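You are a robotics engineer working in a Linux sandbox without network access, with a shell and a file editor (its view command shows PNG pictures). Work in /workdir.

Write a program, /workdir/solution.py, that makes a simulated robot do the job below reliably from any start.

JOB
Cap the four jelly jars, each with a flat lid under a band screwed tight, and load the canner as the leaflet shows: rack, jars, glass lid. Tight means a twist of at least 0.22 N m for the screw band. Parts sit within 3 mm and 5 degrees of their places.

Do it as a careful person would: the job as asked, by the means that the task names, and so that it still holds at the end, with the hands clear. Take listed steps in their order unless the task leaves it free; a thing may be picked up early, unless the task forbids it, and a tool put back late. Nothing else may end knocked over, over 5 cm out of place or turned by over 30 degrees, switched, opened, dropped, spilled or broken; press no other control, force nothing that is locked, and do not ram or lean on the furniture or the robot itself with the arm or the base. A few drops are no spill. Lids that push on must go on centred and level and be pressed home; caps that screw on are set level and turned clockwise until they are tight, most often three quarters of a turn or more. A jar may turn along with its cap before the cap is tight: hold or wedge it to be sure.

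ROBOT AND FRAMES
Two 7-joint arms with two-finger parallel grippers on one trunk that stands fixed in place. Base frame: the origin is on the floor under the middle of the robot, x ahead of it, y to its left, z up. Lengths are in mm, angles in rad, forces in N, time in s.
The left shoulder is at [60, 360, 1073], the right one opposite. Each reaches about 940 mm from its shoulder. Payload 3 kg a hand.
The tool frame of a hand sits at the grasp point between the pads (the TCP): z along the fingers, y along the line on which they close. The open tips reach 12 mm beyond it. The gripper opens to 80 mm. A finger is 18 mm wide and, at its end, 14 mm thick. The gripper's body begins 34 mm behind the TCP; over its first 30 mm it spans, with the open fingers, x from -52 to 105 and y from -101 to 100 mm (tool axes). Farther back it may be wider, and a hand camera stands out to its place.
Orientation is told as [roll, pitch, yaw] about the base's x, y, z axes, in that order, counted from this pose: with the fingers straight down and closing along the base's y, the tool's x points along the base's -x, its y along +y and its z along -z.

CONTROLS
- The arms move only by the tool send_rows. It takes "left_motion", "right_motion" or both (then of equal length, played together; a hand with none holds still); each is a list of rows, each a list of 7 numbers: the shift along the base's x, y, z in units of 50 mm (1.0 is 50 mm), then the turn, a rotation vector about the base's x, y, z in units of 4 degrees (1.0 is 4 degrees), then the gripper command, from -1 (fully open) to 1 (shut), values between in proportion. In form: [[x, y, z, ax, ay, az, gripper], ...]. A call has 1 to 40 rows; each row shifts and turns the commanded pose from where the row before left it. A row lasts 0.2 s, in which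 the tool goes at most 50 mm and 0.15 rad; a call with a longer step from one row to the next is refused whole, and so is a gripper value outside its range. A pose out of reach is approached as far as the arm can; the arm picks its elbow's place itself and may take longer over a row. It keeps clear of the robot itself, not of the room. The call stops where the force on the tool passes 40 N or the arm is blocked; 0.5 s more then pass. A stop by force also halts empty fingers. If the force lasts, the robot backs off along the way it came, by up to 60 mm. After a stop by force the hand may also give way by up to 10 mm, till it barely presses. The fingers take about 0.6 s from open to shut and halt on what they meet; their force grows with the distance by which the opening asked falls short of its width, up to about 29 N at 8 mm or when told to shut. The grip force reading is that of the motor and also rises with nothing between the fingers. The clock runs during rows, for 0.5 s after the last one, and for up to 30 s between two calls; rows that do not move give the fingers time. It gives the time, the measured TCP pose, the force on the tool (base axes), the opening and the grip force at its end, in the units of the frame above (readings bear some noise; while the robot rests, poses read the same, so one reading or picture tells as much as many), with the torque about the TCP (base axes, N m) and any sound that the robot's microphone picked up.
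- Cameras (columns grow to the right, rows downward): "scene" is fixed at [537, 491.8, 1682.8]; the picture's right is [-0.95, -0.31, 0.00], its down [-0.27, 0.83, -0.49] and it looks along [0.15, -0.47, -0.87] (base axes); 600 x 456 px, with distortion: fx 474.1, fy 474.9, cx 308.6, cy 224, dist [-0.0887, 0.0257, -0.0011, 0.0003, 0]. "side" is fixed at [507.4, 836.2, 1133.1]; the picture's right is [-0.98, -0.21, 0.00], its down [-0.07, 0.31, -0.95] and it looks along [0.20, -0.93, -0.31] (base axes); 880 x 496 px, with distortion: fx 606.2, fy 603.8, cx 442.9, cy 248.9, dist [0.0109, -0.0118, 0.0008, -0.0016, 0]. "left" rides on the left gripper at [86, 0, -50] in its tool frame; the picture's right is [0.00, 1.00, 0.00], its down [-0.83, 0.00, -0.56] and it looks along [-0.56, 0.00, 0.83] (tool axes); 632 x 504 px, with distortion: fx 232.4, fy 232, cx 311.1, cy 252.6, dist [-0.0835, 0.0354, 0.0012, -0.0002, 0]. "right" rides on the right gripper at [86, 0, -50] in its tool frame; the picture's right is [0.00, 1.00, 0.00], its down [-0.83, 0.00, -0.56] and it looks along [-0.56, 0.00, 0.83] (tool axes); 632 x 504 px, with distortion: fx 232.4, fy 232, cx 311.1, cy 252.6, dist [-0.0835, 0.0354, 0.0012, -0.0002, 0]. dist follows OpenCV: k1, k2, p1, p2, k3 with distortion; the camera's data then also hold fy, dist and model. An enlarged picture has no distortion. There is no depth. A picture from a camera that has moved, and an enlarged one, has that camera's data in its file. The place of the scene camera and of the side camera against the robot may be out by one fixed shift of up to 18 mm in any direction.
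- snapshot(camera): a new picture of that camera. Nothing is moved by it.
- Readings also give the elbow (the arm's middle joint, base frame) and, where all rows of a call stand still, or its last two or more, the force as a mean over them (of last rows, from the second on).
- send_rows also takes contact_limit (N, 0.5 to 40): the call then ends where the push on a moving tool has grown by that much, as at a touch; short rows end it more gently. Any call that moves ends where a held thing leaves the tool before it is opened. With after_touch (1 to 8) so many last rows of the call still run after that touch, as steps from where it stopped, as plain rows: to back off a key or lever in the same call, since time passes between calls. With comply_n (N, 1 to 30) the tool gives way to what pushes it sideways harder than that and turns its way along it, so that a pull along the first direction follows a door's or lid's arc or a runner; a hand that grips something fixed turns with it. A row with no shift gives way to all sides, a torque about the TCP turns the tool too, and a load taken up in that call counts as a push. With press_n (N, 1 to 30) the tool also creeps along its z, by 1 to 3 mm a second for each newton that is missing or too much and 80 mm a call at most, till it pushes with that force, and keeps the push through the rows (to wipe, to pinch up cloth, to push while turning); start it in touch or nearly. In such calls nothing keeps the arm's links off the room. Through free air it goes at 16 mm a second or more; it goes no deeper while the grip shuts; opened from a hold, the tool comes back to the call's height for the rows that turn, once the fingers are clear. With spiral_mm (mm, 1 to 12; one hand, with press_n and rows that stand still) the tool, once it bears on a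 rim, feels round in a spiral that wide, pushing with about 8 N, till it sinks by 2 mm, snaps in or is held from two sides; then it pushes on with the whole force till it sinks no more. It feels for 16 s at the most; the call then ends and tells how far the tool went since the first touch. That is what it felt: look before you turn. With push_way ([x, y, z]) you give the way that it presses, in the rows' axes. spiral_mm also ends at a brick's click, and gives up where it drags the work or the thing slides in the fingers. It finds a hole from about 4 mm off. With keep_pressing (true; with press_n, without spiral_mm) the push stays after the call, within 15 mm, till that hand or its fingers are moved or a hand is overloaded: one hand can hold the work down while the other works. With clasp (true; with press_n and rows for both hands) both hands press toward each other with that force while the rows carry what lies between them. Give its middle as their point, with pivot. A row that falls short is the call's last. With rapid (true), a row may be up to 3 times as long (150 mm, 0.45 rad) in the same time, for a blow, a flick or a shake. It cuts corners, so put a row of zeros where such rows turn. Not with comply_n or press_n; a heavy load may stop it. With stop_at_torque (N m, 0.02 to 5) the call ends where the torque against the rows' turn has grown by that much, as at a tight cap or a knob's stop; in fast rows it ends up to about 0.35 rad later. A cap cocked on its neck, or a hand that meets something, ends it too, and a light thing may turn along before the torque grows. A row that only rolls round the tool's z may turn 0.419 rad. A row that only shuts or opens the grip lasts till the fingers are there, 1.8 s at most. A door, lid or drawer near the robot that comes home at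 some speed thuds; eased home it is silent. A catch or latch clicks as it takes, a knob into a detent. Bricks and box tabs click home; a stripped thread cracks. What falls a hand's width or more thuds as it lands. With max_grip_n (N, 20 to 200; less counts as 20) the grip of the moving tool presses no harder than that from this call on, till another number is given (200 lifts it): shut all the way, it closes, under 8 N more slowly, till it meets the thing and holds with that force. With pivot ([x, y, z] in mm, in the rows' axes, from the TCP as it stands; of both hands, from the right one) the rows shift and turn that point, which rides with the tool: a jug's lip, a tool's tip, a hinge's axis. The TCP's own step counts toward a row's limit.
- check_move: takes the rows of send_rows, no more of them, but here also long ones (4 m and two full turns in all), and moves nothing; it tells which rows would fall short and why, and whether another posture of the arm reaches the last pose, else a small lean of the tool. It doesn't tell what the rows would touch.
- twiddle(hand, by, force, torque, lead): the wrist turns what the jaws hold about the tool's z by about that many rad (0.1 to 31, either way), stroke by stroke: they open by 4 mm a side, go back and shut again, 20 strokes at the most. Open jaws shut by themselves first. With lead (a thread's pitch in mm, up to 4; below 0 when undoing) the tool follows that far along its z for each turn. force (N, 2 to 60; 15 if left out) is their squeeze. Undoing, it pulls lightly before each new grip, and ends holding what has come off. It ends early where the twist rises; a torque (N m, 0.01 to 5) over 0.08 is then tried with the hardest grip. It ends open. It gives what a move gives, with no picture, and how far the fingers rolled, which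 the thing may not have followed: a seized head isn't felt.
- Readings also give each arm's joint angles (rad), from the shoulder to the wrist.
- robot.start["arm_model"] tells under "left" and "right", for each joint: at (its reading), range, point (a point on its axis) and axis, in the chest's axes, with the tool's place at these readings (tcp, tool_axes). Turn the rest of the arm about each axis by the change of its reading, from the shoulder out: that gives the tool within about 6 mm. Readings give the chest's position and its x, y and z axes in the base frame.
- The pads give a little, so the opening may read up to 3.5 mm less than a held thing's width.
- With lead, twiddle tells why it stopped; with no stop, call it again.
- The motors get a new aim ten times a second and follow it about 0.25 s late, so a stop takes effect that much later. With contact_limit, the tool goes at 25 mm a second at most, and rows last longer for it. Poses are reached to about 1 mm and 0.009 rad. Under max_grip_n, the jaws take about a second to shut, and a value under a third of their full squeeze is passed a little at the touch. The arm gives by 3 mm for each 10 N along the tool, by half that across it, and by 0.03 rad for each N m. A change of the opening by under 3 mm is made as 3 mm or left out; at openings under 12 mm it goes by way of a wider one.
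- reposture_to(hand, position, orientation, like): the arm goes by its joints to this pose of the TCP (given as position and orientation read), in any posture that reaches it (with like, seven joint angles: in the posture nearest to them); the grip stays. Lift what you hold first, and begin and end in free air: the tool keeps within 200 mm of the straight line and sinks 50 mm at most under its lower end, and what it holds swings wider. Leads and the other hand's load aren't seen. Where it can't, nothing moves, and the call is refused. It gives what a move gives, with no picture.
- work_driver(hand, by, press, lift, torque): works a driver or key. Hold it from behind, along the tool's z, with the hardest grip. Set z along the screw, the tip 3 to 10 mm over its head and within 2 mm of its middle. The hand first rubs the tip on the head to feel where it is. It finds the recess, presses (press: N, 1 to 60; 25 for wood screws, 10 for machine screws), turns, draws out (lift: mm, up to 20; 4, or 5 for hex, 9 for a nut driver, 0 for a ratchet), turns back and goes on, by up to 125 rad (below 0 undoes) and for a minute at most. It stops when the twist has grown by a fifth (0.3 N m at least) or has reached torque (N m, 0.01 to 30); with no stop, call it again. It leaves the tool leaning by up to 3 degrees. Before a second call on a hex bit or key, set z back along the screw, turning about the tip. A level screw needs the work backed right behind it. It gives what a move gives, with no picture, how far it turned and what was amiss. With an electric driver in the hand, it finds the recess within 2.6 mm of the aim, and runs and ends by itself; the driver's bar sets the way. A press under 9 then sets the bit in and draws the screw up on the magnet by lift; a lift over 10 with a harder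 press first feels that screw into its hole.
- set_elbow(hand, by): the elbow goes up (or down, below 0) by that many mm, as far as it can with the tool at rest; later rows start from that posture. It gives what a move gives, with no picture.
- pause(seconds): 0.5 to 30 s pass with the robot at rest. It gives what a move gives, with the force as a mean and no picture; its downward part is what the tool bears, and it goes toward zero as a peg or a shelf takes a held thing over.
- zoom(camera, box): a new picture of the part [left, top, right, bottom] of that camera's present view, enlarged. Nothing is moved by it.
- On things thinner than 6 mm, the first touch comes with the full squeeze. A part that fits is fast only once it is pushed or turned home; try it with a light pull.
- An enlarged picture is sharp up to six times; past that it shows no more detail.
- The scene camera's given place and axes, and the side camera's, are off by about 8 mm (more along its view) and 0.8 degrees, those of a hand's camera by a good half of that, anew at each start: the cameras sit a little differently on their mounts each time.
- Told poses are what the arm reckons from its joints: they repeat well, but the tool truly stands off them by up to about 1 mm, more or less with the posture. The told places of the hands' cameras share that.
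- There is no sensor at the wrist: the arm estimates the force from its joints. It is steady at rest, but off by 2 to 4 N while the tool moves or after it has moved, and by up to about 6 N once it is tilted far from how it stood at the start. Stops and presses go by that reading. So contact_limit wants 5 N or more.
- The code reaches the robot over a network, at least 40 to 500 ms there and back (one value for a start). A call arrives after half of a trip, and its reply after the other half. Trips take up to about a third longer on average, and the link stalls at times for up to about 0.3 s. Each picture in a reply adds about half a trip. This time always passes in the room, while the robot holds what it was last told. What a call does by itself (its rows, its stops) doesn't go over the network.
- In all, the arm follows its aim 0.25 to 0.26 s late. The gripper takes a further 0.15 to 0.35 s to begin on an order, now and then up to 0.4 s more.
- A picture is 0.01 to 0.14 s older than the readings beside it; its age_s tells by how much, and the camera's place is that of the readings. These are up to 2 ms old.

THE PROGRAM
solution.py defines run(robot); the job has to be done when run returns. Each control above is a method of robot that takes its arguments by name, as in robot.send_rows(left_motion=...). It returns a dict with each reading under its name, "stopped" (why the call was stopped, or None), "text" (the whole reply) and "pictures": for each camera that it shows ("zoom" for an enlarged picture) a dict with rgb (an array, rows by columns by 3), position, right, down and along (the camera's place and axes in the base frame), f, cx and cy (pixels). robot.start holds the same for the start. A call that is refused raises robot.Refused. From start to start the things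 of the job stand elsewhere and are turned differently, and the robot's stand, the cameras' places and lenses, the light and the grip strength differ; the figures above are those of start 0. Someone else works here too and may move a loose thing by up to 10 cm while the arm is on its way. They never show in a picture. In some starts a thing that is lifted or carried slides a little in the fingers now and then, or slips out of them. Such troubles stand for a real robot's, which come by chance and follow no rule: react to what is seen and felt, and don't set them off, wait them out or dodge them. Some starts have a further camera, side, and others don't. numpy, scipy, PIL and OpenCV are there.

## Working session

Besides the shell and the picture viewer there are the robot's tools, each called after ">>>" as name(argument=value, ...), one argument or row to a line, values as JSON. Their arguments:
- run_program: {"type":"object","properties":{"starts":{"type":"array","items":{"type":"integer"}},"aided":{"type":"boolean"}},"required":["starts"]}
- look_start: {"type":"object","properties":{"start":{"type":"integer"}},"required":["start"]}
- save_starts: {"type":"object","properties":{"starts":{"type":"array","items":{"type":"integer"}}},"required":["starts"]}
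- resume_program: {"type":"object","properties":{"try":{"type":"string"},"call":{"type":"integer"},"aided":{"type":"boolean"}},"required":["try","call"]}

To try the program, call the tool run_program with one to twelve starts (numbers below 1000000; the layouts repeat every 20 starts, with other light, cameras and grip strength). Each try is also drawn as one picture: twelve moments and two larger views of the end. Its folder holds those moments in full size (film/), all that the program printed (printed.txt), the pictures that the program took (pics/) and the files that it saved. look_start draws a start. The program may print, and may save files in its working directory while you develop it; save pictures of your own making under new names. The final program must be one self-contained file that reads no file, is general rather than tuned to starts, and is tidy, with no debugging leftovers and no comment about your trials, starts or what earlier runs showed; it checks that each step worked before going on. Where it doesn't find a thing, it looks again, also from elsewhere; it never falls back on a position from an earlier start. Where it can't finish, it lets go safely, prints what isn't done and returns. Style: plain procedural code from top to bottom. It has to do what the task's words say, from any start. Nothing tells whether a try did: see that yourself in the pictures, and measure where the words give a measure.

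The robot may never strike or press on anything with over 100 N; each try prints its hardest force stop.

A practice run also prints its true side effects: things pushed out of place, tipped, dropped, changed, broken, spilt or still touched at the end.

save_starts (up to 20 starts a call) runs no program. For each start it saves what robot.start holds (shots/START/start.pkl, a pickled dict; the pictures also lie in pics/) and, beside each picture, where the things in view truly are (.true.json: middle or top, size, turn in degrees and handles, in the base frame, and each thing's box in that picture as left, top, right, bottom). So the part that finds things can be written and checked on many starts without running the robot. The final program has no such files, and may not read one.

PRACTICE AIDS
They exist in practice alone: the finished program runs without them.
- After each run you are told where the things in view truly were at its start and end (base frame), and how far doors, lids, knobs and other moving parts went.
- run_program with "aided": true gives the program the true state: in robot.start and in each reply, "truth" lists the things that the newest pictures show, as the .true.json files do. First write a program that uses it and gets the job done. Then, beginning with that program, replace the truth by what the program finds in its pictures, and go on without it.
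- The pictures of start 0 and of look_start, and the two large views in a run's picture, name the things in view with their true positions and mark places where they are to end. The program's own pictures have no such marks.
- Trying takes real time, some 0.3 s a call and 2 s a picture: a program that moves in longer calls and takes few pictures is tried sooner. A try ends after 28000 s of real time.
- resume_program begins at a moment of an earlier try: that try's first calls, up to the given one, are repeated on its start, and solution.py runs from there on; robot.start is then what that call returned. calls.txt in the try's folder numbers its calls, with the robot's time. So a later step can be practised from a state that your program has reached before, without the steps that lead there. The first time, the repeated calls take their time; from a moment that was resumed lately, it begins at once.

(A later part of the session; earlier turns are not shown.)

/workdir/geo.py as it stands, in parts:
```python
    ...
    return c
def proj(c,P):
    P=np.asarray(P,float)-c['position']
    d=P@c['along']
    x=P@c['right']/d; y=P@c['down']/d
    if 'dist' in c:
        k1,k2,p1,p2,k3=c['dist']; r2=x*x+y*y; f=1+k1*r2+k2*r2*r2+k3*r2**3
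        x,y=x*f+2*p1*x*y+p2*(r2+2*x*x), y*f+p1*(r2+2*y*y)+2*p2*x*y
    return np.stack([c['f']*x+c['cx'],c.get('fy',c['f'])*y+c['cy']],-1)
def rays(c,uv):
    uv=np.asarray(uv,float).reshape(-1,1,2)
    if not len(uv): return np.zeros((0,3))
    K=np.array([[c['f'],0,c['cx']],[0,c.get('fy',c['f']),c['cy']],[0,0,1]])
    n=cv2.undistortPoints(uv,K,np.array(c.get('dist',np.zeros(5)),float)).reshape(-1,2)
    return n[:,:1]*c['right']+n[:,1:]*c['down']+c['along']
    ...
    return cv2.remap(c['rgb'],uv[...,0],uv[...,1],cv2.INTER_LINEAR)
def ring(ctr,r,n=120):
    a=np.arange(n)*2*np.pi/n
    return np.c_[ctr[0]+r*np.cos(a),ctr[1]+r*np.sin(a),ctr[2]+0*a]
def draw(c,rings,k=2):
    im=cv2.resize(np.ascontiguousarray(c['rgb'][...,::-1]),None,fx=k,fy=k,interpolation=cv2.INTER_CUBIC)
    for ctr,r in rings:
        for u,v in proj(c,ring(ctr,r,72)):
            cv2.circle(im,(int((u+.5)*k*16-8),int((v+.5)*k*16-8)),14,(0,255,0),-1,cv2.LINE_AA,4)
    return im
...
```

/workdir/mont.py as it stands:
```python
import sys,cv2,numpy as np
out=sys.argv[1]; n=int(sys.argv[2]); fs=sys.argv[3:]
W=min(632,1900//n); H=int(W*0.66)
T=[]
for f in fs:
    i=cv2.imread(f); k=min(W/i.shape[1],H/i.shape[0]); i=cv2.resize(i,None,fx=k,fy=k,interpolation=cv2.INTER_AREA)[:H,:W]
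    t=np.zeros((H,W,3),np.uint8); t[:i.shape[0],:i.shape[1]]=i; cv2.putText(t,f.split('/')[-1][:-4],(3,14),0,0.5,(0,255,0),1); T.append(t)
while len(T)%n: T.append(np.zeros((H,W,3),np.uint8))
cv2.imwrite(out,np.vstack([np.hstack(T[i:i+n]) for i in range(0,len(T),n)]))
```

View /workdir/start0/pics/000_scene.png

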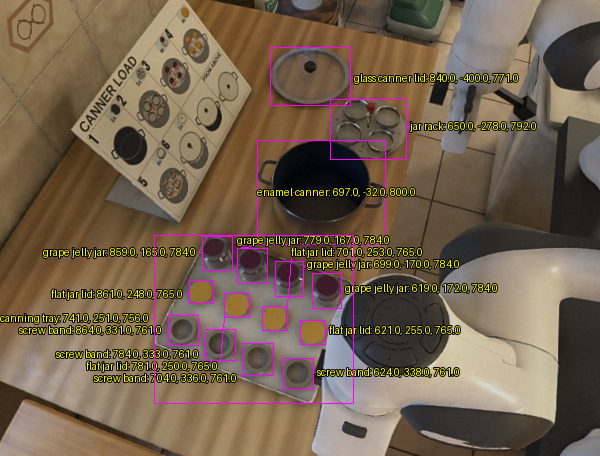

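```bash
cd /workdir; ls runs/002_start0/pics; cat runs/002_start0/solution.py | tail -30; cat shots/0/pics/000_scene.true.json | head -c 3500; echo; cat runs/011_start0/solution.py | tail -60
```

```text
000_left.json
000_left.png
000_right.json
000_right.png
000_scene.json
000_scene.png
000_side.json
000_side.png
002_right.json
002_right.png
003_zoom.json
003_zoom.png
007_right.json
007_right.png
008_zoom.json
008_zoom.png
010_right.json
010_right.png
011_zoom.json
011_zoom.png
015_right.json
015_right.png
016_zoom.json
016_zoom.png
020_left.json
020_left.png
021_zoom.json
021_zoom.png
022_zoom.json
022_zoom.png
023_zoom.json
023_zoom.png
024_side.json
024_side.png
025_zoom.json
025_zoom.png
    u,v=proj(c,P)[0]
    H,W=c['rgb'].shape[:2]
    b=[int(max(0,u-half)),int(max(0,v-half)),int(min(W,u+half)),int(min(H,v+half))]
    return robot.zoom(camera=cam,box=b)
def run(robot):
    upd(robot.start)
    r=move(robot,'right',[750,-60,1050],(0,-0.45,0))
    print(r['text']); print(list(r['pictures']), [k for k in r])
    c=robot.snapshot(camera='right')['pictures']['right']
    r=robot.zoom(camera='right',box=[200,130,430,330])
    print(r['text']); print({k:(v if k!='rgb' else v.shape) for k,v in r['pictures']['zoom'].items()})
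    move(robot,'right',[750,-60,1050],(0,0,0))
    move(robot,'right',[620,-278,930],(0,0,0))
    c=robot.snapshot(camera='right')['pictures']['right']
    zoom_at(robot,'right',c,[650,-278,770],110)
    move(robot,'right',[800,-400,900],(0,0,0))
    c=robot.snapshot(camera='right')['pictures']['right']
    zoom_at(robot,'right',c,[840,-400,770],130)
    move(robot,'right',[700,-200,960],(0,0,0))
    move(robot,'right',[697,-32,960],(0,0,0))
    c=robot.snapshot(camera='right')['pictures']['right']
    zoom_at(robot,'right',c,[697,-32,800],140)
    move(robot,'right',[600,-300,1000],(0,0,0))
    move(robot,'left',[620,255,850],(0,0,0))
    c=robot.snapshot(camera='left')['pictures']['left']
    zoom_at(robot,'left',c,[621,255,765],55)
    zoom_at(robot,'left',c,[619,172,790],75)
    zoom_at(robot,'left',c,[624,338,765],55)
    c=robot.snapshot(camera='side')['pictures']['side']
    zoom_at(robot,'side',c,[700,255,775],70)
{"time_s": 0.0, "things": [{"name": "enamel canner", "centre": [697.0, -32.0, 800.0], "size": [273.0, 204.0, 100.0], "yaw": 3.0, "tilt": 0, "foot_top_z": [750.0, 850.0], "box": [257, 140, 385, 244]}, {"name": "jar rack", "centre": [650.0, -278.0, 792.0], "size": [188.0, 188.0, 84.0], "yaw": -89.0, "tilt": 0, "foot_top_z": [750.0, 834.0], "box": [330, 99, 406, 159]}, {"name": "glass canner lid", "centre": [840.0, -400.0, 771.0], "size": [210.0, 210.0, 43.0], "yaw": -90.0, "tilt": 0, "foot_top_z": [750.0, 793.0], "box": [270, 47, 350, 105]}, {"name": "grape jelly jar", "centre": [619.0, 172.0, 784.0], "size": [56.0, 56.0, 60.0], "yaw": -92.0, "tilt": 0, "foot_top_z": [754.0, 814.0], "box": [312, 273, 341, 308]}, {"name": "flat jar lid", "centre": [621.0, 255.0, 765.0], "size": [49.0, 49.0, 3.0], "yaw": -92.0, "tilt": 0, "foot_top_z": [763.0, 766.0], "box":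 [300, 320, 325, 344]}, {"name": "grape jelly jar", "centre": [699.0, 170.0, 784.0], "size": [56.0, 56.0, 60.0], "yaw": -92.0, "tilt": 0, "foot_top_z": [754.0, 814.0], "box": [275, 261, 303, 296]}, {"name": "flat jar lid", "centre": [701.0, 253.0, 765.0], "size": [49.0, 49.0, 3.0], "yaw": -92.0, "tilt": 0, "foot_top_z": [763.0, 766.0], "box": [262, 306, 287, 330]}, {"name": "grape jelly jar", "centre": [779.0, 167.0, 784.0], "size": [56.0, 56.0, 60.0], "yaw": -92.0, "tilt": 0, "foot_top_z": [754.0, 814.0], "box": [237, 248, 267, 283]}, {"name": "flat jar lid", "centre": [781.0, 250.0, 765.0], "size": [49.0, 49.0, 3.0], "yaw": -92.0, "tilt": 0, "foot_top_z": [763.0, 766.0], "box": [224, 293, 249, 317]}, {"name": "grape jelly jar", "centre": [859.0, 165.0, 784.0], "size": [56.0, 56.0, 60.0], "yaw": -92.0, "tilt": 0, "foot_top_z": [754.0, 814.0], "box": [202, 236, 232, 270]}, {"name": "flat jar lid", "centre": [861.0, 248.0, 765.0], "size": [49.0, 49.0, 3.0], "yaw": -92.0, "tilt": 0, "foot_top_z": [763.0, 766.0], "box": [189, 280, 213, 303]}, {"name": "screw band", "centre": [624.0, 338.0, 761.0], "size": [56.0, 56.0, 14.0], "yaw": -92.0, "tilt": 0, "foot_top_z": [754.0, 768.0], "box": [283, 358, 313, 389]}, {"name": "screw band", "centre": [704.0, 336.0, 761.0], "size": [56.0, 56.0, 14.0], "yaw": -92.0, "tilt": 0, "foot_top_z": [754.0, 768.0], "box": [243, 343, 273, 375]}, {"name": "screw band", "centre": [784.0, 333.0, 761.0], "size": [56.0, 56.0, 14.0], "yaw": -92.0, "tilt": 0, "foot_top_z": [754.0, 768.0], "box": [205, 329, 235, 360]}, {"name": "screw band", "centre": [864.0, 331.0, 761.0], "size": [56.0, 56.0, 14.0], "yaw": -92.0, "tilt": 0, "foot_top_z": [754.0, 768.0], "box": [168, 315, 198, 345]}, {"name": "canning tray", "centre": [741.0, 251.0, 756.0], "size": [255.0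, 330.0, 13.0], "yaw": -92.0, "tilt": 0, "foot_top_z": [750.0, 763.0], "box": [154, 235, 353, 403]}]}
    return np.c_[c['f']*x+c['cx'],c.get('fy',c['f'])*y+c['cy']]
FIX={}
def look(robot,cam,P,half,tag=''):
    if cam in G:
        p,R=pose(cam)
        c=dict(position=p+R@[86,0,-50],right=R@[0,1,0],down=R@[-.827,0,-.562],along=R@[-.562,0,.827],f=232.4,cx=311,cy=252); W,H=632,504
    else:
        if cam not in FIX: FIX[cam]=robot.start['pictures'].get(cam) or robot.snapshot(camera=cam)['pictures'][cam]
        c=FIX[cam]; H,W=c['rgb'].shape[:2]
    u,v=proj(c,P)[0]
    b=[int(max(0,u-half)),int(max(0,v-half*H/W)),int(min(W,u+half)),int(min(H,v+half*H/W))]
    r=robot.zoom(camera=cam,box=b)
    LOG.append((tag,cam,pose(cam) if cam in G else None,r['pictures']['zoom']))
    if 'truth' in r:
        t=r['truth']; t=t['things'] if isinstance(t,dict) else t
        print('   truth',[(x['name'],x['centre'],x['yaw'],x['tilt'],x['foot_top_z']) for x in t if np.linalg.norm(np.array(x['centre'][:2])-P[:2])<35 and 'tray' not in x['name']])
    return r
def done(): pickle.dump(LOG,open('log.pkl','wb'))
def brief(robot,cam,P):
    r=robot.zoom(camera=cam,box=[200,250,420,430])
    t=r['truth']; t=t['things'] if isinstance(t,dict) else t
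    print('     ',[(x['name'][-4:],*x['centre'],x['yaw'],x['tilt']) for x in t if np.linalg.norm(np.array(x['centre'][:2])-P[:2])<35 and 'tray' not in x['name']])
def run(robot):
    begin(robot); L='left'; R='right'
    rack=np.array([650,-278.]); can=np.array([697,-32.]); gl=np.array([840,-400.])
    for c,z,h,half,tag in ((rack,760,930,125,'rack'),(gl,760,930,130,'glass'),(can,850,1020,130,'can')):
        for yaw,pit in ((0,0.3),(1.3,0.2),(-1.2,0.3)):
            Rr=Rot.from_euler('z',yaw).as_matrix()@ori((0,pit,0))
            move(robot,R,[*(c+np.array([np.cos(yaw),np.sin(yaw)])*25),h],Rr)
            look(robot,R,[*c,z],half*1.2,tag)
        by(robot,R,[0,0,70])
    move(robot,R,[*rack,1000],(0,0,0))
    move(robot,R,[*rack,860],g=gw(40))
    move(robot,R,[*rack,828],step=5,contact_limit=8)
    grip(robot,R,0)
    move(robot,R,[*rack,960],step=20)
    look(robot,R,[*rack,890],200,'heldrack')
    move(robot,R,[*can,960],(0,0,np.radians(2)),step=20)
    look(robot,R,[*can,850],200,'heldrack')
    move(robot,R,[*can,842],step=10,contact_limit=8)
    move(robot,R,[*can,820],step=2,contact_limit=6)
    grip(robot,R,40)
    move(robot,R,[*can,960],step=20)
    look(robot,R,[*can,800],150,'rackin')
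    move(robot,R,[*(can+[30,0]),1000],(0,0.3,0))
    look(robot,R,[*can,800],130,'rackin')
    move(robot,R,[*gl,960],(0,0,0),g=gw(60))
    move(robot,R,[*gl,820])
    move(robot,R,[*gl,789],step=5,contact_limit=8)
    grip(robot,R,0)
    move(robot,R,[*gl,920],step=20)
    look(robot,R,[*gl,890],260,'heldglass')
    move(robot,R,[*can,920],step=20)
    look(robot,'side',[*can,860],100)
    move(robot,R,[*can,870],step=2,contact_limit=6)
    grip(robot,R,60)
    move(robot,R,[*(can+[30,0]),1020],(0,0.3,0))
    look(robot,R,[*can,850],150,'glasson')
    look(robot,'side',[*can,860],100)
    done()
```

View /workdir/start0/pics/000_left.png

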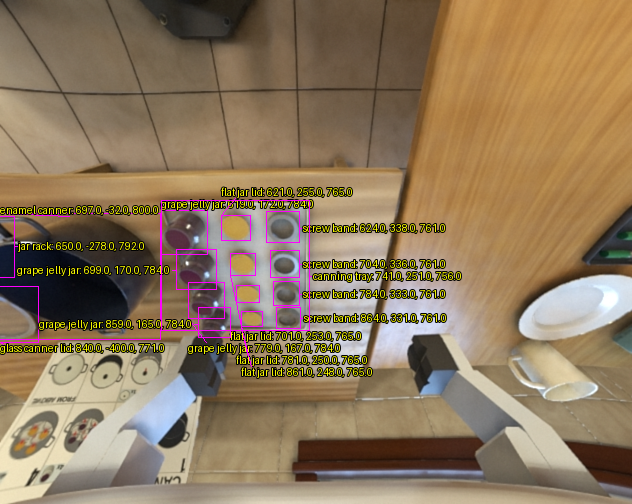

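View /workdir/start0/pics/000_right.png

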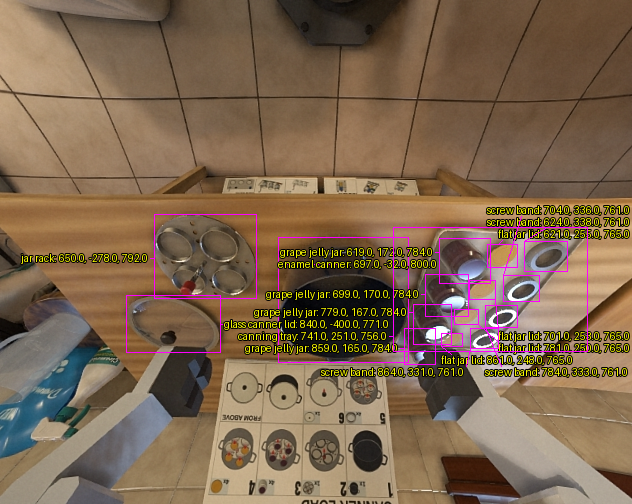

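```bash
cd /workdir; python3 -c "
import cv2
a=cv2.imread('runs/002_start0/pics/003_zoom.png'); a=cv2.rotate(a,cv2.ROTATE_180); cv2.imwrite('v/a.png',cv2.resize(a,None,fx=2,fy=2,interpolation=cv2.INTER_CUBIC))"; python3 mont.py v/b.png 3 runs/011_start0/pics/0*zoom.png
```

```text
(no output)
```

View /workdir/v/a.png

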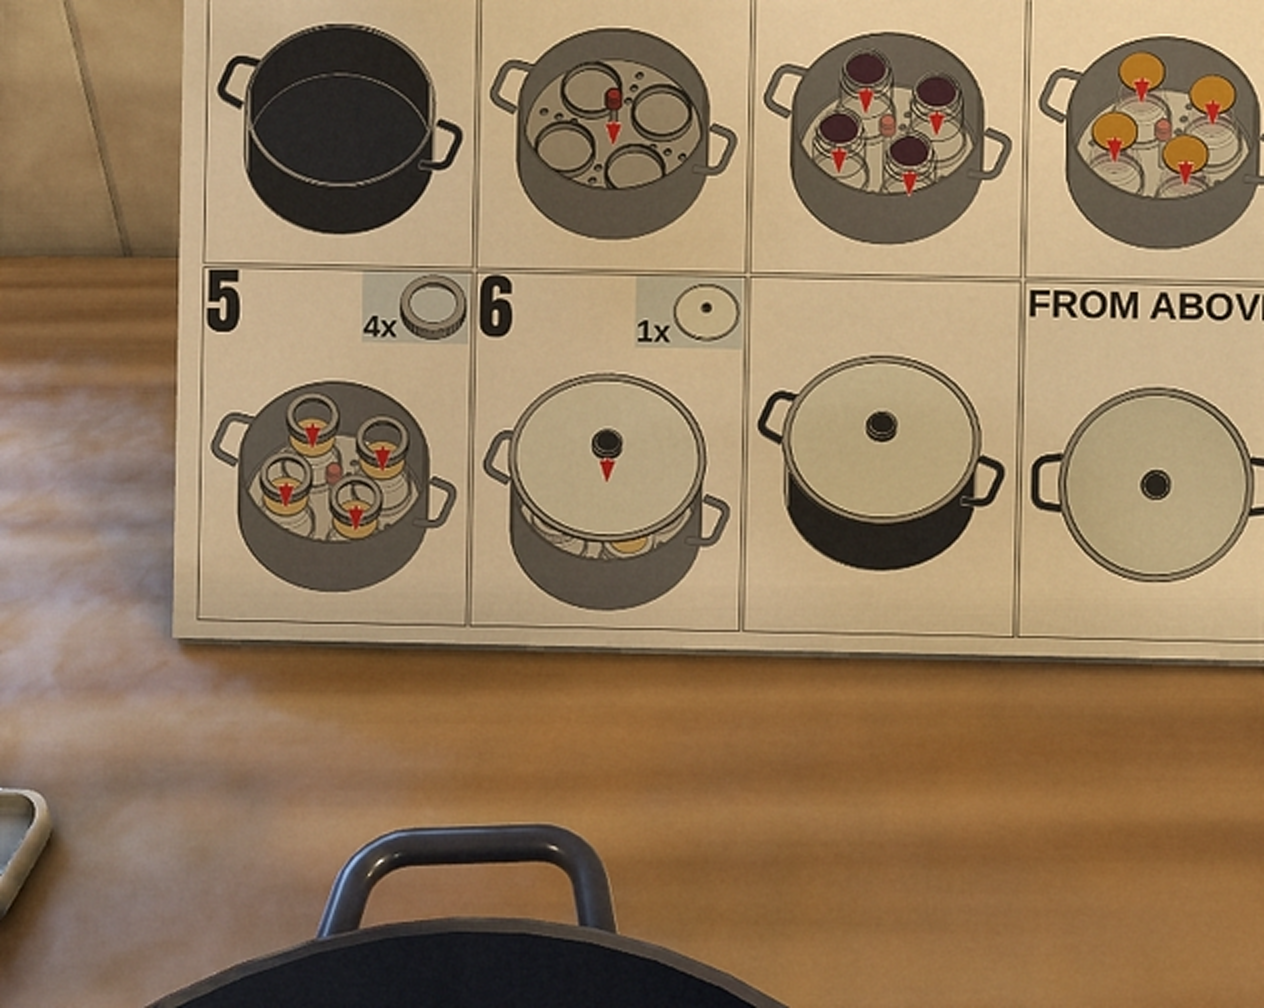

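View /workdir/v/b.png

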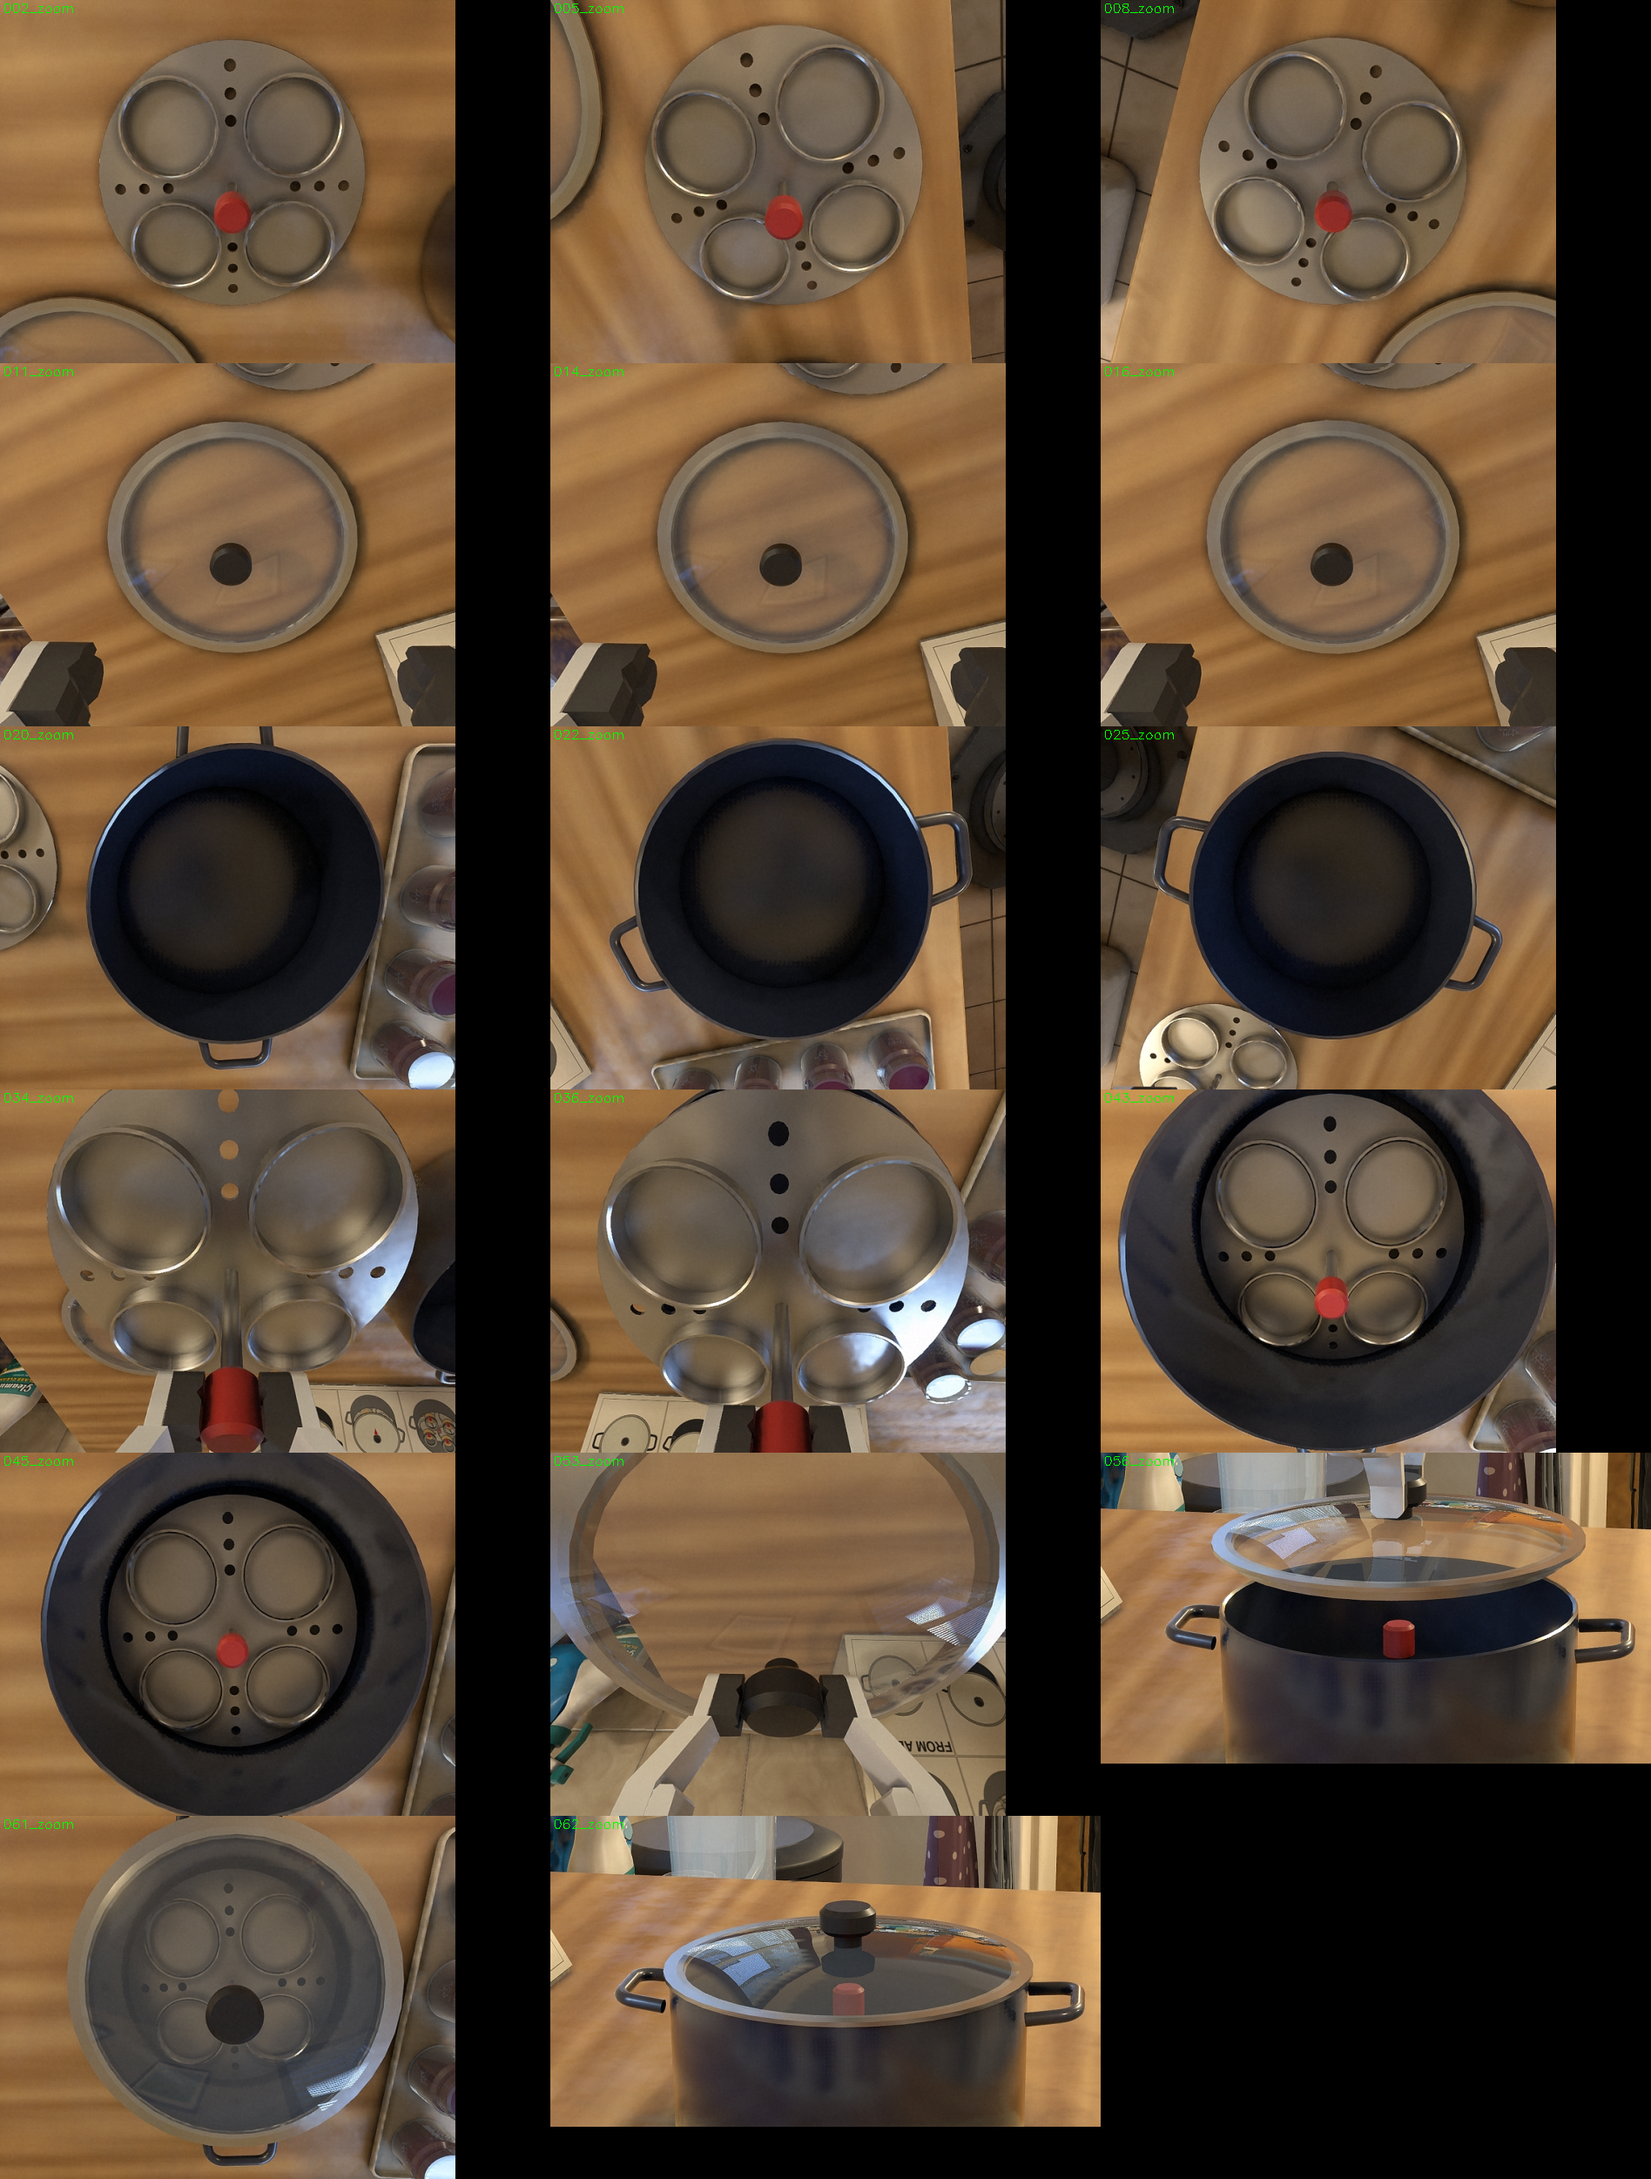

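```bash
mkdir -p /workdir/src; cd /workdir; cat > src/a_motion.py <<'EOF'
import cv2
import numpy as np
from scipy.optimize import least_squares
from scipy.spatial.transform import Rotation

SHOULDER = {"left": np.array([60., 360., 1073.]), "right": np.array([60., -360., 1073.])}
WRIST_RANGE = {"left": (-3.45, 1.85), "right": (-1.85, 3.45)}
PARK = {"left": np.array([520., 400., 1020.]), "right": np.array([520., -350., 1020.])}
FINGERS_DOWN = np.diag([-1., 1., -1.])
UP = np.array([0., 0., 1.])
state = {}


def call(control, **arguments):
    reply = getattr(state["robot"], control)(**arguments)
    state["readings"].update(reply)
    return reply


def reading(hand, name):
    return np.array(state["readings"][f"{hand}_{name}"], float)


def heading(yaw):
    return np.array([np.cos(yaw), np.sin(yaw), 0.])


def tool_axes(yaw, lean):
    return Rotation.from_euler("xyz", [0, -lean, yaw]).as_matrix() @ FINGERS_DOWN


def bearing(hand, place):
    way = place - SHOULDER[hand]
    return np.arctan2(way[1], way[0])


def tool(hand):
    axes = Rotation.from_euler("xyz", reading(hand, "orientation")).as_matrix() @ FINGERS_DOWN
    return reading(hand, "position"), axes


def posture(hand):
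    place, axes = tool(hand)
    middle = bearing(hand, place) + np.mean(WRIST_RANGE[hand])
    yaw = middle + (np.arctan2(-axes[0, 1], axes[1, 1]) - middle + np.pi) % (2 * np.pi) - np.pi
    return place, yaw, np.arctan2(axes[:, 2] @ heading(yaw), -axes[2, 2])


def reach_left(hand, place, yaw, lean):
    fingers = np.sin(lean) * heading(yaw) - np.cos(lean) * UP
    way = place - 207 * fingers - SHOULDER[hand]
    along = way @ fingers
    return 712 - np.hypot(np.linalg.norm(way - along * fingers) - 88, along)


def move(hand, place=None, yaw=None, lean=None, step=35., turn=0.13, **options):
    start, yaw0, lean0 = posture(hand)
    place = start if place is None else np.array(place, float)
    yaw = yaw0 if yaw is None else yaw
    lean = lean0 if lean is None else lean
    count = int(np.ceil(max(1, np.linalg.norm(place - start) / step, np.hypot(yaw - yaw0, lean - lean0) / turn)))
    grip = 1 - state["opening"][hand] / 40
    axes, rows = tool(hand)[1], []
    for share in np.arange(1, count + 1) / count:
        after = tool_axes(yaw0 + share * (yaw - yaw0), lean0 + share * (lean - lean0))
        spin = Rotation.from_matrix(after @ axes.T).as_rotvec(degrees=True)
        rows.append([*((place - start) / count / 50).tolist(), *(spin / 4).tolist(), grip])
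        axes = after
    rows.append([0.] * 6 + [grip])
    for first in range(0, len(rows), 40):
        reply = call("send_rows", **{hand + "_motion": rows[first:first + 40]}, **options)
        if reply["stopped"]:
            return reply["stopped"]
    return None


def nominal_camera(hand):
    place, axes = tool(hand)
    return {"position": place + axes @ [86, 0, -50], "right": axes[:, 1], "down": axes @ [-0.827, 0, -0.562],
            "along": axes @ [-0.562, 0, 0.827]}
EOF
cat > src/gather.py <<'EOF'

import pickle
from geo_inline import *
LOG=[]
def things(r):
    t=r['truth']; return t['things'] if isinstance(t,dict) else t
def shot(hand,tag,pts=None):
    if pts is None:
        r=call('snapshot',camera=hand); pic=r['pictures'][hand]
    else:
        c=dict(state['robot'].start['pictures'][hand]); c.update(nominal_camera(hand))
        uv=proj(c,np.array(pts)); lo=np.clip(uv.min(0),0,[631,503]); hi=np.clip(uv.max(0),0,[631,503])
        r=call('zoom',camera=hand,box=[int(lo[0]),int(lo[1]),int(hi[0])+1,int(hi[1])+1]); pic=r['pictures']['zoom']
    LOG.append(dict(tag=tag,hand=hand,tool=tool(hand),pic=pic,truth=things(r)))
def view(hand,target,yaw,lean,back,height):
    ax=tool_axes(yaw,lean)
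    p=np.array(target)-back*heading(yaw)+height*UP-ax@[86,0,-50]
    while reach_left(hand,p,yaw,lean)<0: p=p-2*heading(bearing(hand,p))
    s=move(hand,p,yaw,lean)
    e=np.linalg.norm(p-tool(hand)[0])
    if s or e>2: print('MISS',hand,p,yaw,lean,s,e,state['readings']['text'][-300:])
def run(robot):
    state.update(robot=robot,readings=dict(robot.start),opening={'left':80,'right':80})
    print(robot.start['left_position'],robot.start['right_position'],robot.start['chest position'])
    move('right',PARK['right'],0,0)
    T={}
    def note():
        for t in LOG[-1]['truth']:
            L=T.setdefault(t['name'],[]); p=np.array([*t['centre'][:2],t['foot_top_z'][1]],float)
            if all(np.linalg.norm(p-q)>5 for q in L): L.append(p)
    for yaw,back,h in((0,130,290),(-1.3,100,270),(1.3,100,270)):
        view('left',[740,255,760],yaw,0,back,h); shot('left','survey'); note()
    lids=sorted(T['flat jar lid'],key=lambda p:p[0]); m=np.mean(lids[1:3],0)
    pts=np.concatenate([ring(p,34,12) for p in lids])
    for yaw,lean,back,h in((1.7,0,10,170),(1.0,.3,130,200),(0,0,120,170),(-1.0,-.2,40,260),(-1.8,0.2,150,180),(-2.8,0,60,170)):
        view('left',m,yaw,lean,back,h); shot('left','cal',pts)
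    for name in('grape jelly jar','flat jar lid','screw band'):
        for k,p in enumerate(sorted(T[name],key=lambda p:p[0])):
            yaw=(-2.0,-1.5,-2.0,-2.6)[k]
            view('left',p,yaw,0,0,940-p[2]); shot('left','top '+name,ring(p,50,12))
            if k==1:
                view('left',p,yaw,0,86,940-p[2]); shot('left','hover '+name,ring(p,60,12))
    move('left',PARK['left'],0,0)
    for yaw,back,h in((0,130,310),(-1.0,110,300),(1.0,110,300)):
        view('right',[720,-230,760],yaw,0,back,h); shot('right','survey'); note()
    p=T['jar rack'][0]*[1,1,0]+[0,0,752]; pts=ring(p,104,12)
    for yaw,lean,back,h in((-1.5,0,60,190),(-.7,.3,130,200),(0,-.2,30,260),(1.0,0.2,150,190),(2.0,0,60,250),(2.9,0,80,190)):
        view('right',p,yaw,lean,back,h); shot('right','cal',pts)
    p=T['glass canner lid'][0]*[1,1,0]+[0,0,759]
    view('right',p,2.5,0,70,220); shot('right','glass',ring(p,125,12))
    view('right',p,1.4,0,70,220); shot('right','glass',ring(p,125,12))
    p=T['enamel canner'][0]
    view('right',p,1.6,0,70,200); shot('right','canner',ring(p,150,12))
    view('right',p,-1.0,0,70,200); shot('right','canner',ring(p,150,12))
    move('right',PARK['right'],0,0)
    pickle.dump(LOG,open('log.pkl','wb'))
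EOF
python3 - <<'EOF'
g=open('/workdir/geo.py').read()
import re
inl=g[g.index('def proj'):g.index('def rays')]+g[g.index('def ring'):g.index('def draw')]
open('/workdir/solution.py','w').write(open('/workdir/src/a_motion.py').read()+open('/workdir/src/gather.py').read().replace('from geo_inline import *',inl))
EOF
python3 -c "
import pickle
for s in range(20):
    d=pickle.load(open(f'/workdir/shots/{s}/start.pkl','rb')); print(s,d['left_position'],d['left_orientation'],d['right_position'],d['right_orientation'],d['chest position'],list(d['pictures']),d['pictures']['left']['rgb'].shape,d['pictures']['left']['f'],d['pictures']['right']['f'])
"
```

```text
0 [520.8, 390.8, 1079.4] [0.0, 0.002, 0.0] [478.7, -78.9, 1054.6] [0.0, 0.0, 0.002] [0.1, 0.3, 1072.9] ['scene', 'right', 'left', 'side'] (504, 632, 3) 232.4 232.4
1 [468.9, 338.3, 1111.2] [0.0, 0.002, -0.002] [538.5, -95.4, 1038.0] [0.0, 0.0, -0.002] [0.1, -0.0, 1073.0] ['scene', 'right', 'left', 'side'] (504, 632, 3) 232.4 232.4
2 [466.6, 299.0, 1108.1] [0.0, 0.0, 0.0] [480.6, -62.9, 1017.1] [-0.002, 0.0, 0.0] [0.2, -0.2, 1073.2] ['scene', 'right', 'left', 'side'] (504, 632, 3) 232.4 232.4
3 [519.5, 436.3, 1031.5] [0.0, 0.0, -0.001] [602.6, -116.5, 1049.4] [0.0, 0.0, 0.0] [0.1, -0.0, 1073.1] ['scene', 'right', 'left', 'side'] (504, 632, 3) 232.4 232.4
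4 [544.4, 318.6, 1070.5] [0.0, 0.0, -0.002] [482.3, -54.9, 1028.3] [0.0, 0.0, 0.0] [-0.1, -0.0, 1073.1] ['scene', 'right', 'left', 'side'] (504, 632, 3) 232.4 232.4
5 [521.0, 335.6, 1083.7] [0.0, 0.002, -0.002] [557.9, -92.8, 1017.4] [0.002, 0.0, 0.002] [0.1, 0.1, 1073.0] ['scene', 'right', 'left', 'side'] (504, 632, 3) 232.4 232.4
6 [452.6, 326.8, 1034.9] [0.0, 0.0, -0.002] [673.4, -154.4, 1080.7] [0.0, 0.0, 0.0] [-0.0, -0.1, 1073.1] ['scene', 'right', 'left', 'side'] (504, 632, 3) 232.4 232.4
7 [565.6, 385.2, 1043.7] [-0.003, 0.0, 0.003] [407.8, -43.5, 1074.7] [0.0, 0.0, 0.002] [0.1, -0.1, 1072.9] ['scene', 'right', 'left', 'side'] (504, 632, 3) 232.4 232.4
8 [475.9, 265.4, 1028.1] [0.0, 0.0, 0.0] [639.9, -161.7, 1082.5] [0.0, 0.0, -0.002] [0.2, -0.1, 1072.9] ['scene', 'right', 'left', 'side'] (504, 632, 3) 232.4 232.4
9 [436.9, 270.4, 1015.7] [0.0, 0.0, -0.002] [406.4, -58.4, 1085.7] [0.0, 0.0, -0.002] [0.1, -0.0, 1072.9] ['scene', 'right', 'left', 'side'] (504, 632, 3) 232.4 232.4
10 [480.5, 385.0, 1069.5] [0.0, 0.0, -0.002] [546.2, -103.0, 1019.9] [0.0, 0.0, -0.002] [-0.0, -0.1, 1073.1] ['scene', 'right', 'left', 'side'] (504, 632, 3) 232.4 232.4
11 [532.0, 394.3, 1051.8] [0.0, 0.002, 0.004] [635.2, -120.6, 1045.0] [0.0, 0.0, 0.002] [-0.2, 0.1, 1073.1] ['scene', 'right', 'left', 'side'] (504, 632, 3) 232.4 232.4
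12 [553.7, 328.9, 1018.7] [0.0, 0.0, 0.0] [406.4, -57.8, 1091.2] [0.002, 0.0, -0.002] [-0.1, 0.1, 1073.1] ['scene', 'right', 'left', 'side'] (504, 632, 3) 232.4 232.4
13 [507.8, 330.5, 1054.2] [0.0, 0.0, -0.002] [528.2, -93.0, 1080.4] [0.0, 0.002, 0.0] [0.0, 0.1, 1073.1] ['scene', 'right', 'left', 'side'] (504, 632, 3) 232.4 232.4
14 [452.6, 295.4, 1113.9] [0.0, 0.0, 0.0] [480.5, -68.4, 1045.1] [0.0, 0.0, 0.0] [0.1, 0.1, 1072.9] ['scene', 'right', 'left', 'side'] (504, 632, 3) 232.4 232.4
15 [572.3, 382.9, 1087.6] [0.0, 0.0, 0.0] [580.1, -104.3, 1105.7] [0.0, 0.0, 0.0] [-0.0, -0.0, 1072.9] ['scene', 'right', 'left', 'side'] (504, 632, 3) 232.4 232.4
16 [422.7, 326.3, 1123.1] [0.0, 0.0, 0.0] [662.2, -203.7, 1090.5] [0.0, 0.0, -0.002] [0.0, 0.0, 1073.0] ['scene', 'right', 'left', 'side'] (504, 632, 3) 232.4 232.4
17 [600.8, 349.1, 1048.6] [0.0, 0.0, 0.0] [573.0, -118.8, 1097.1] [0.0, 0.0, 0.0] [-0.0, 0.1, 1073.0] ['scene', 'right', 'left', 'side'] (504, 632, 3) 232.4 232.4
18 [591.0, 362.8, 1108.8] [0.0, 0.0, 0.0] [482.1, -58.8, 1029.9] [-0.002, 0.0, 0.002] [0.1, 0.0, 1073.1] ['scene', 'right', 'left', 'side'] (504, 632, 3) 232.4 232.4
19 [530.6, 301.4, 1095.7] [0.0, 0.0, 0.002] [633.8, -148.2, 1027.7] [0.0, 0.0, 0.0] [-0.0, 0.0, 1073.0] ['scene', 'right', 'left', 'side'] (504, 632, 3) 232.4 232.4
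```

>>> run_program(
  starts=[1,2,3],
  aided=true,
)

```text
start 1: the program ran to its end; ended at 105 s after 77 calls; force stops 0; side effects: none; picture: runs/013_start1/film.png
truly, at the start (base frame, mm): enamel canner middle [685.0, -30.0, 800.0], turned 0.0 degrees; jar rack middle [665.0, -250.0, 792.0], turned -90.0 degrees; glass canner lid middle [840.0, -400.0, 771.0], turned -90.0 degrees; grape jelly jar middle [615.0, 159.0, 784.0], turned -88.0 degrees; flat jar lid middle [612.0, 242.0, 765.0], turned -88.0 degrees; grape jelly jar middle [695.0, 162.0, 784.0], turned -88.0 degrees; flat jar lid middle [692.0, 245.0, 765.0], turned -88.0 degrees; grape jelly jar middle [775.0, 165.0, 784.0], turned -88.0 degrees; flat jar lid middle [772.0, 248.0, 765.0], turned -88.0 degrees; grape jelly jar middle [855.0, 168.0, 784.0], turned -88.0 degrees; flat jar lid middle [852.0, 251.0, 765.0], turned -88.0 degrees; screw band middle [609.0, 324.0, 761.0], turned -88.0 degrees; screw band middle [689.0, 328.0, 761.0], turned -88.0 degrees; screw band middle [768.0, 331.0, 761.0], turned -88.0 degrees; screw band middle [848.0, 334.0, 761.0], turned -88.0 degrees
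truly, at the end (base frame, mm): enamel canner middle [685.0, -30.0, 800.0], turned 0.0 degrees; jar rack middle [665.0, -250.0, 792.0], turned -90.0 degrees; glass canner lid middle [840.0, -400.0, 771.0], turned -90.0 degrees; grape jelly jar middle [615.0, 159.0, 784.0], turned -88.0 degrees; flat jar lid middle [612.0, 242.0, 765.0], turned -88.0 degrees; grape jelly jar middle [695.0, 162.0, 784.0], turned -88.0 degrees; flat jar lid middle [692.0, 245.0, 765.0], turned -88.0 degrees; grape jelly jar middle [775.0, 165.0, 784.0], turned -88.0 degrees; flat jar lid middle [772.0, 248.0, 765.0], turned -88.0 degrees; grape jelly jar middle [855.0, 168.0, 784.0], turned -88.0 degrees; flat jar lid middle [852.0, 251.0, 765.0], turned -88.0 degrees; screw band middle [609.0, 324.0, 761.0], turned -88.0 degrees; screw band middle [689.0, 328.0, 761.0], turned -88.0 degrees; screw band middle [768.0, 331.0, 761.0], turned -88.0 degrees; screw band middle [848.0, 334.0, 761.0], turned -88.0 degrees; canning tray middle [732.0, 246.0, 756.0], turned -88.0 degrees
[468.9, 338.3, 1111.2] [538.5, -95.4, 1038.0] [0.1, -0.0, 1073.0]

start 2: the program ran to its end; ended at 103 s after 77 calls; force stops 0; side effects: none; picture: runs/013_start2/film.png
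truly, at the start (base frame, mm): enamel canner middle [771.0, 14.0, 800.0], turned 2.0 degrees; jar rack middle [646.0, -258.0, 792.0], turned -93.0 degrees; glass canner lid middle [840.0, -400.0, 771.0], turned -90.0 degrees; grape jelly jar middle [614.0, 186.0, 784.0], turned -91.0 degrees; flat jar lid middle [616.0, 269.0, 765.0], turned -91.0 degrees; grape jelly jar middle [694.0, 184.0, 784.0], turned -91.0 degrees; flat jar lid middle [696.0, 267.0, 765.0], turned -91.0 degrees; grape jelly jar middle [774.0, 182.0, 784.0], turned -91.0 degrees; flat jar lid middle [776.0, 265.0, 765.0], turned -91.0 degrees; grape jelly jar middle [854.0, 181.0, 784.0], turned -91.0 degrees; flat jar lid middle [856.0, 264.0, 765.0], turned -91.0 degrees; screw band middle [617.0, 352.0, 761.0], turned -91.0 degrees; screw band middle [697.0, 350.0, 761.0], turned -91.0 degrees; screw band middle [777.0, 348.0, 761.0], turned -91.0 degrees; screw band middle [857.0, 347.0, 761.0], turned -91.0 degrees; canning tray middle [736.0, 266.0, 756.0], turned -91.0 degrees
truly, at the end (base frame, mm): enamel canner middle [771.0, 14.0, 800.0], turned 2.0 degrees; jar rack middle [626.0, -350.0, 792.0], turned -94.0 degrees; glass canner lid middle [840.0, -400.0, 771.0], turned -90.0 degrees; grape jelly jar middle [614.0, 186.0, 784.0], turned -91.0 degrees; flat jar lid middle [616.0, 269.0, 765.0], turned -91.0 degrees; grape jelly jar middle [694.0, 184.0, 784.0], turned -91.0 degrees; flat jar lid middle [696.0, 267.0, 765.0], turned -91.0 degrees; grape jelly jar middle [774.0, 182.0, 784.0], turned -91.0 degrees; flat jar lid middle [776.0, 265.0, 765.0], turned -91.0 degrees; grape jelly jar middle [854.0, 181.0, 784.0], turned -91.0 degrees; flat jar lid middle [856.0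, 264.0, 765.0], turned -91.0 degrees; screw band middle [617.0, 352.0, 761.0], turned -91.0 degrees; screw band middle [697.0, 350.0, 761.0], turned -91.0 degrees; screw band middle [777.0, 348.0, 761.0], turned -91.0 degrees; screw band middle [857.0, 347.0, 761.0], turned -91.0 degrees; canning tray middle [736.0, 266.0, 756.0], turned -91.0 degrees
[466.6, 299.0, 1108.1] [480.6, -62.9, 1017.1] [0.2, -0.2, 1073.2]

start 3: the program ran to its end; ended at 119 s after 77 calls; force stops 0; side effects: none; picture: runs/013_start3/film.png
truly, at the start (base frame, mm): enamel canner middle [725.0, -18.0, 800.0], turned -3.0 degrees; jar rack middle [648.0, -267.0, 792.0], turned -91.0 degrees; glass canner lid middle [840.0, -400.0, 771.0], turned -90.0 degrees; grape jelly jar middle [625.0, 158.0, 784.0], turned -85.0 degrees; flat jar lid middle [617.0, 241.0, 765.0], turned -85.0 degrees; grape jelly jar middle [705.0, 166.0, 784.0], turned -85.0 degrees; flat jar lid middle [697.0, 249.0, 765.0], turned -85.0 degrees; grape jelly jar middle [784.0, 174.0, 784.0], turned -85.0 degrees; flat jar lid middle [776.0, 256.0, 765.0], turned -85.0 degrees; grape jelly jar middle [864.0, 181.0, 784.0], turned -85.0 degrees; flat jar lid middle [856.0, 264.0, 765.0], turned -85.0 degrees; screw band middle [609.0, 324.0, 761.0], turned -85.0 degrees; screw band middle [689.0, 331.0, 761.0], turned -85.0 degrees; screw band middle [768.0, 339.0, 761.0], turned -85.0 degrees; screw band middle [848.0, 346.0, 761.0], turned -85.0 degrees; canning tray middle [736.0, 252.0, 756.0], turned -85.0 degrees
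truly, at the end (base frame, mm): enamel canner middle [670.0, -15.0, 800.0], turned -3.0 degrees; jar rack middle [648.0, -267.0, 792.0], turned -91.0 degrees; glass canner lid middle [840.0, -400.0, 771.0], turned -90.0 degrees; grape jelly jar middle [625.0, 158.0, 784.0], turned -85.0 degrees; flat jar lid middle [617.0, 241.0, 765.0], turned -85.0 degrees; grape jelly jar middle [705.0, 166.0, 784.0], turned -85.0 degrees; flat jar lid middle [697.0, 249.0, 765.0], turned -85.0 degrees; grape jelly jar middle [784.0, 174.0, 784.0], turned -85.0 degrees; flat jar lid middle [776.0, 256.0, 765.0], turned -85.0 degrees; grape jelly jar middle [864.0, 181.0, 784.0], turned -85.0 degrees; flat jar lid middle [856.0, 264.0, 765.0], turned -85.0 degrees; screw band middle [609.0, 324.0, 761.0], turned -85.0 degrees; screw band middle [689.0, 331.0, 761.0], turned -85.0 degrees; screw band middle [768.0, 339.0, 761.0], turned -85.0 degrees; screw band middle [848.0, 346.0, 761.0], turned -85.0 degrees; canning tray middle [736.0, 252.0, 756.0], turned -85.0 degrees
[519.5, 436.3, 1031.5] [602.6, -116.5, 1049.4] [0.1, -0.0, 1073.1]
```

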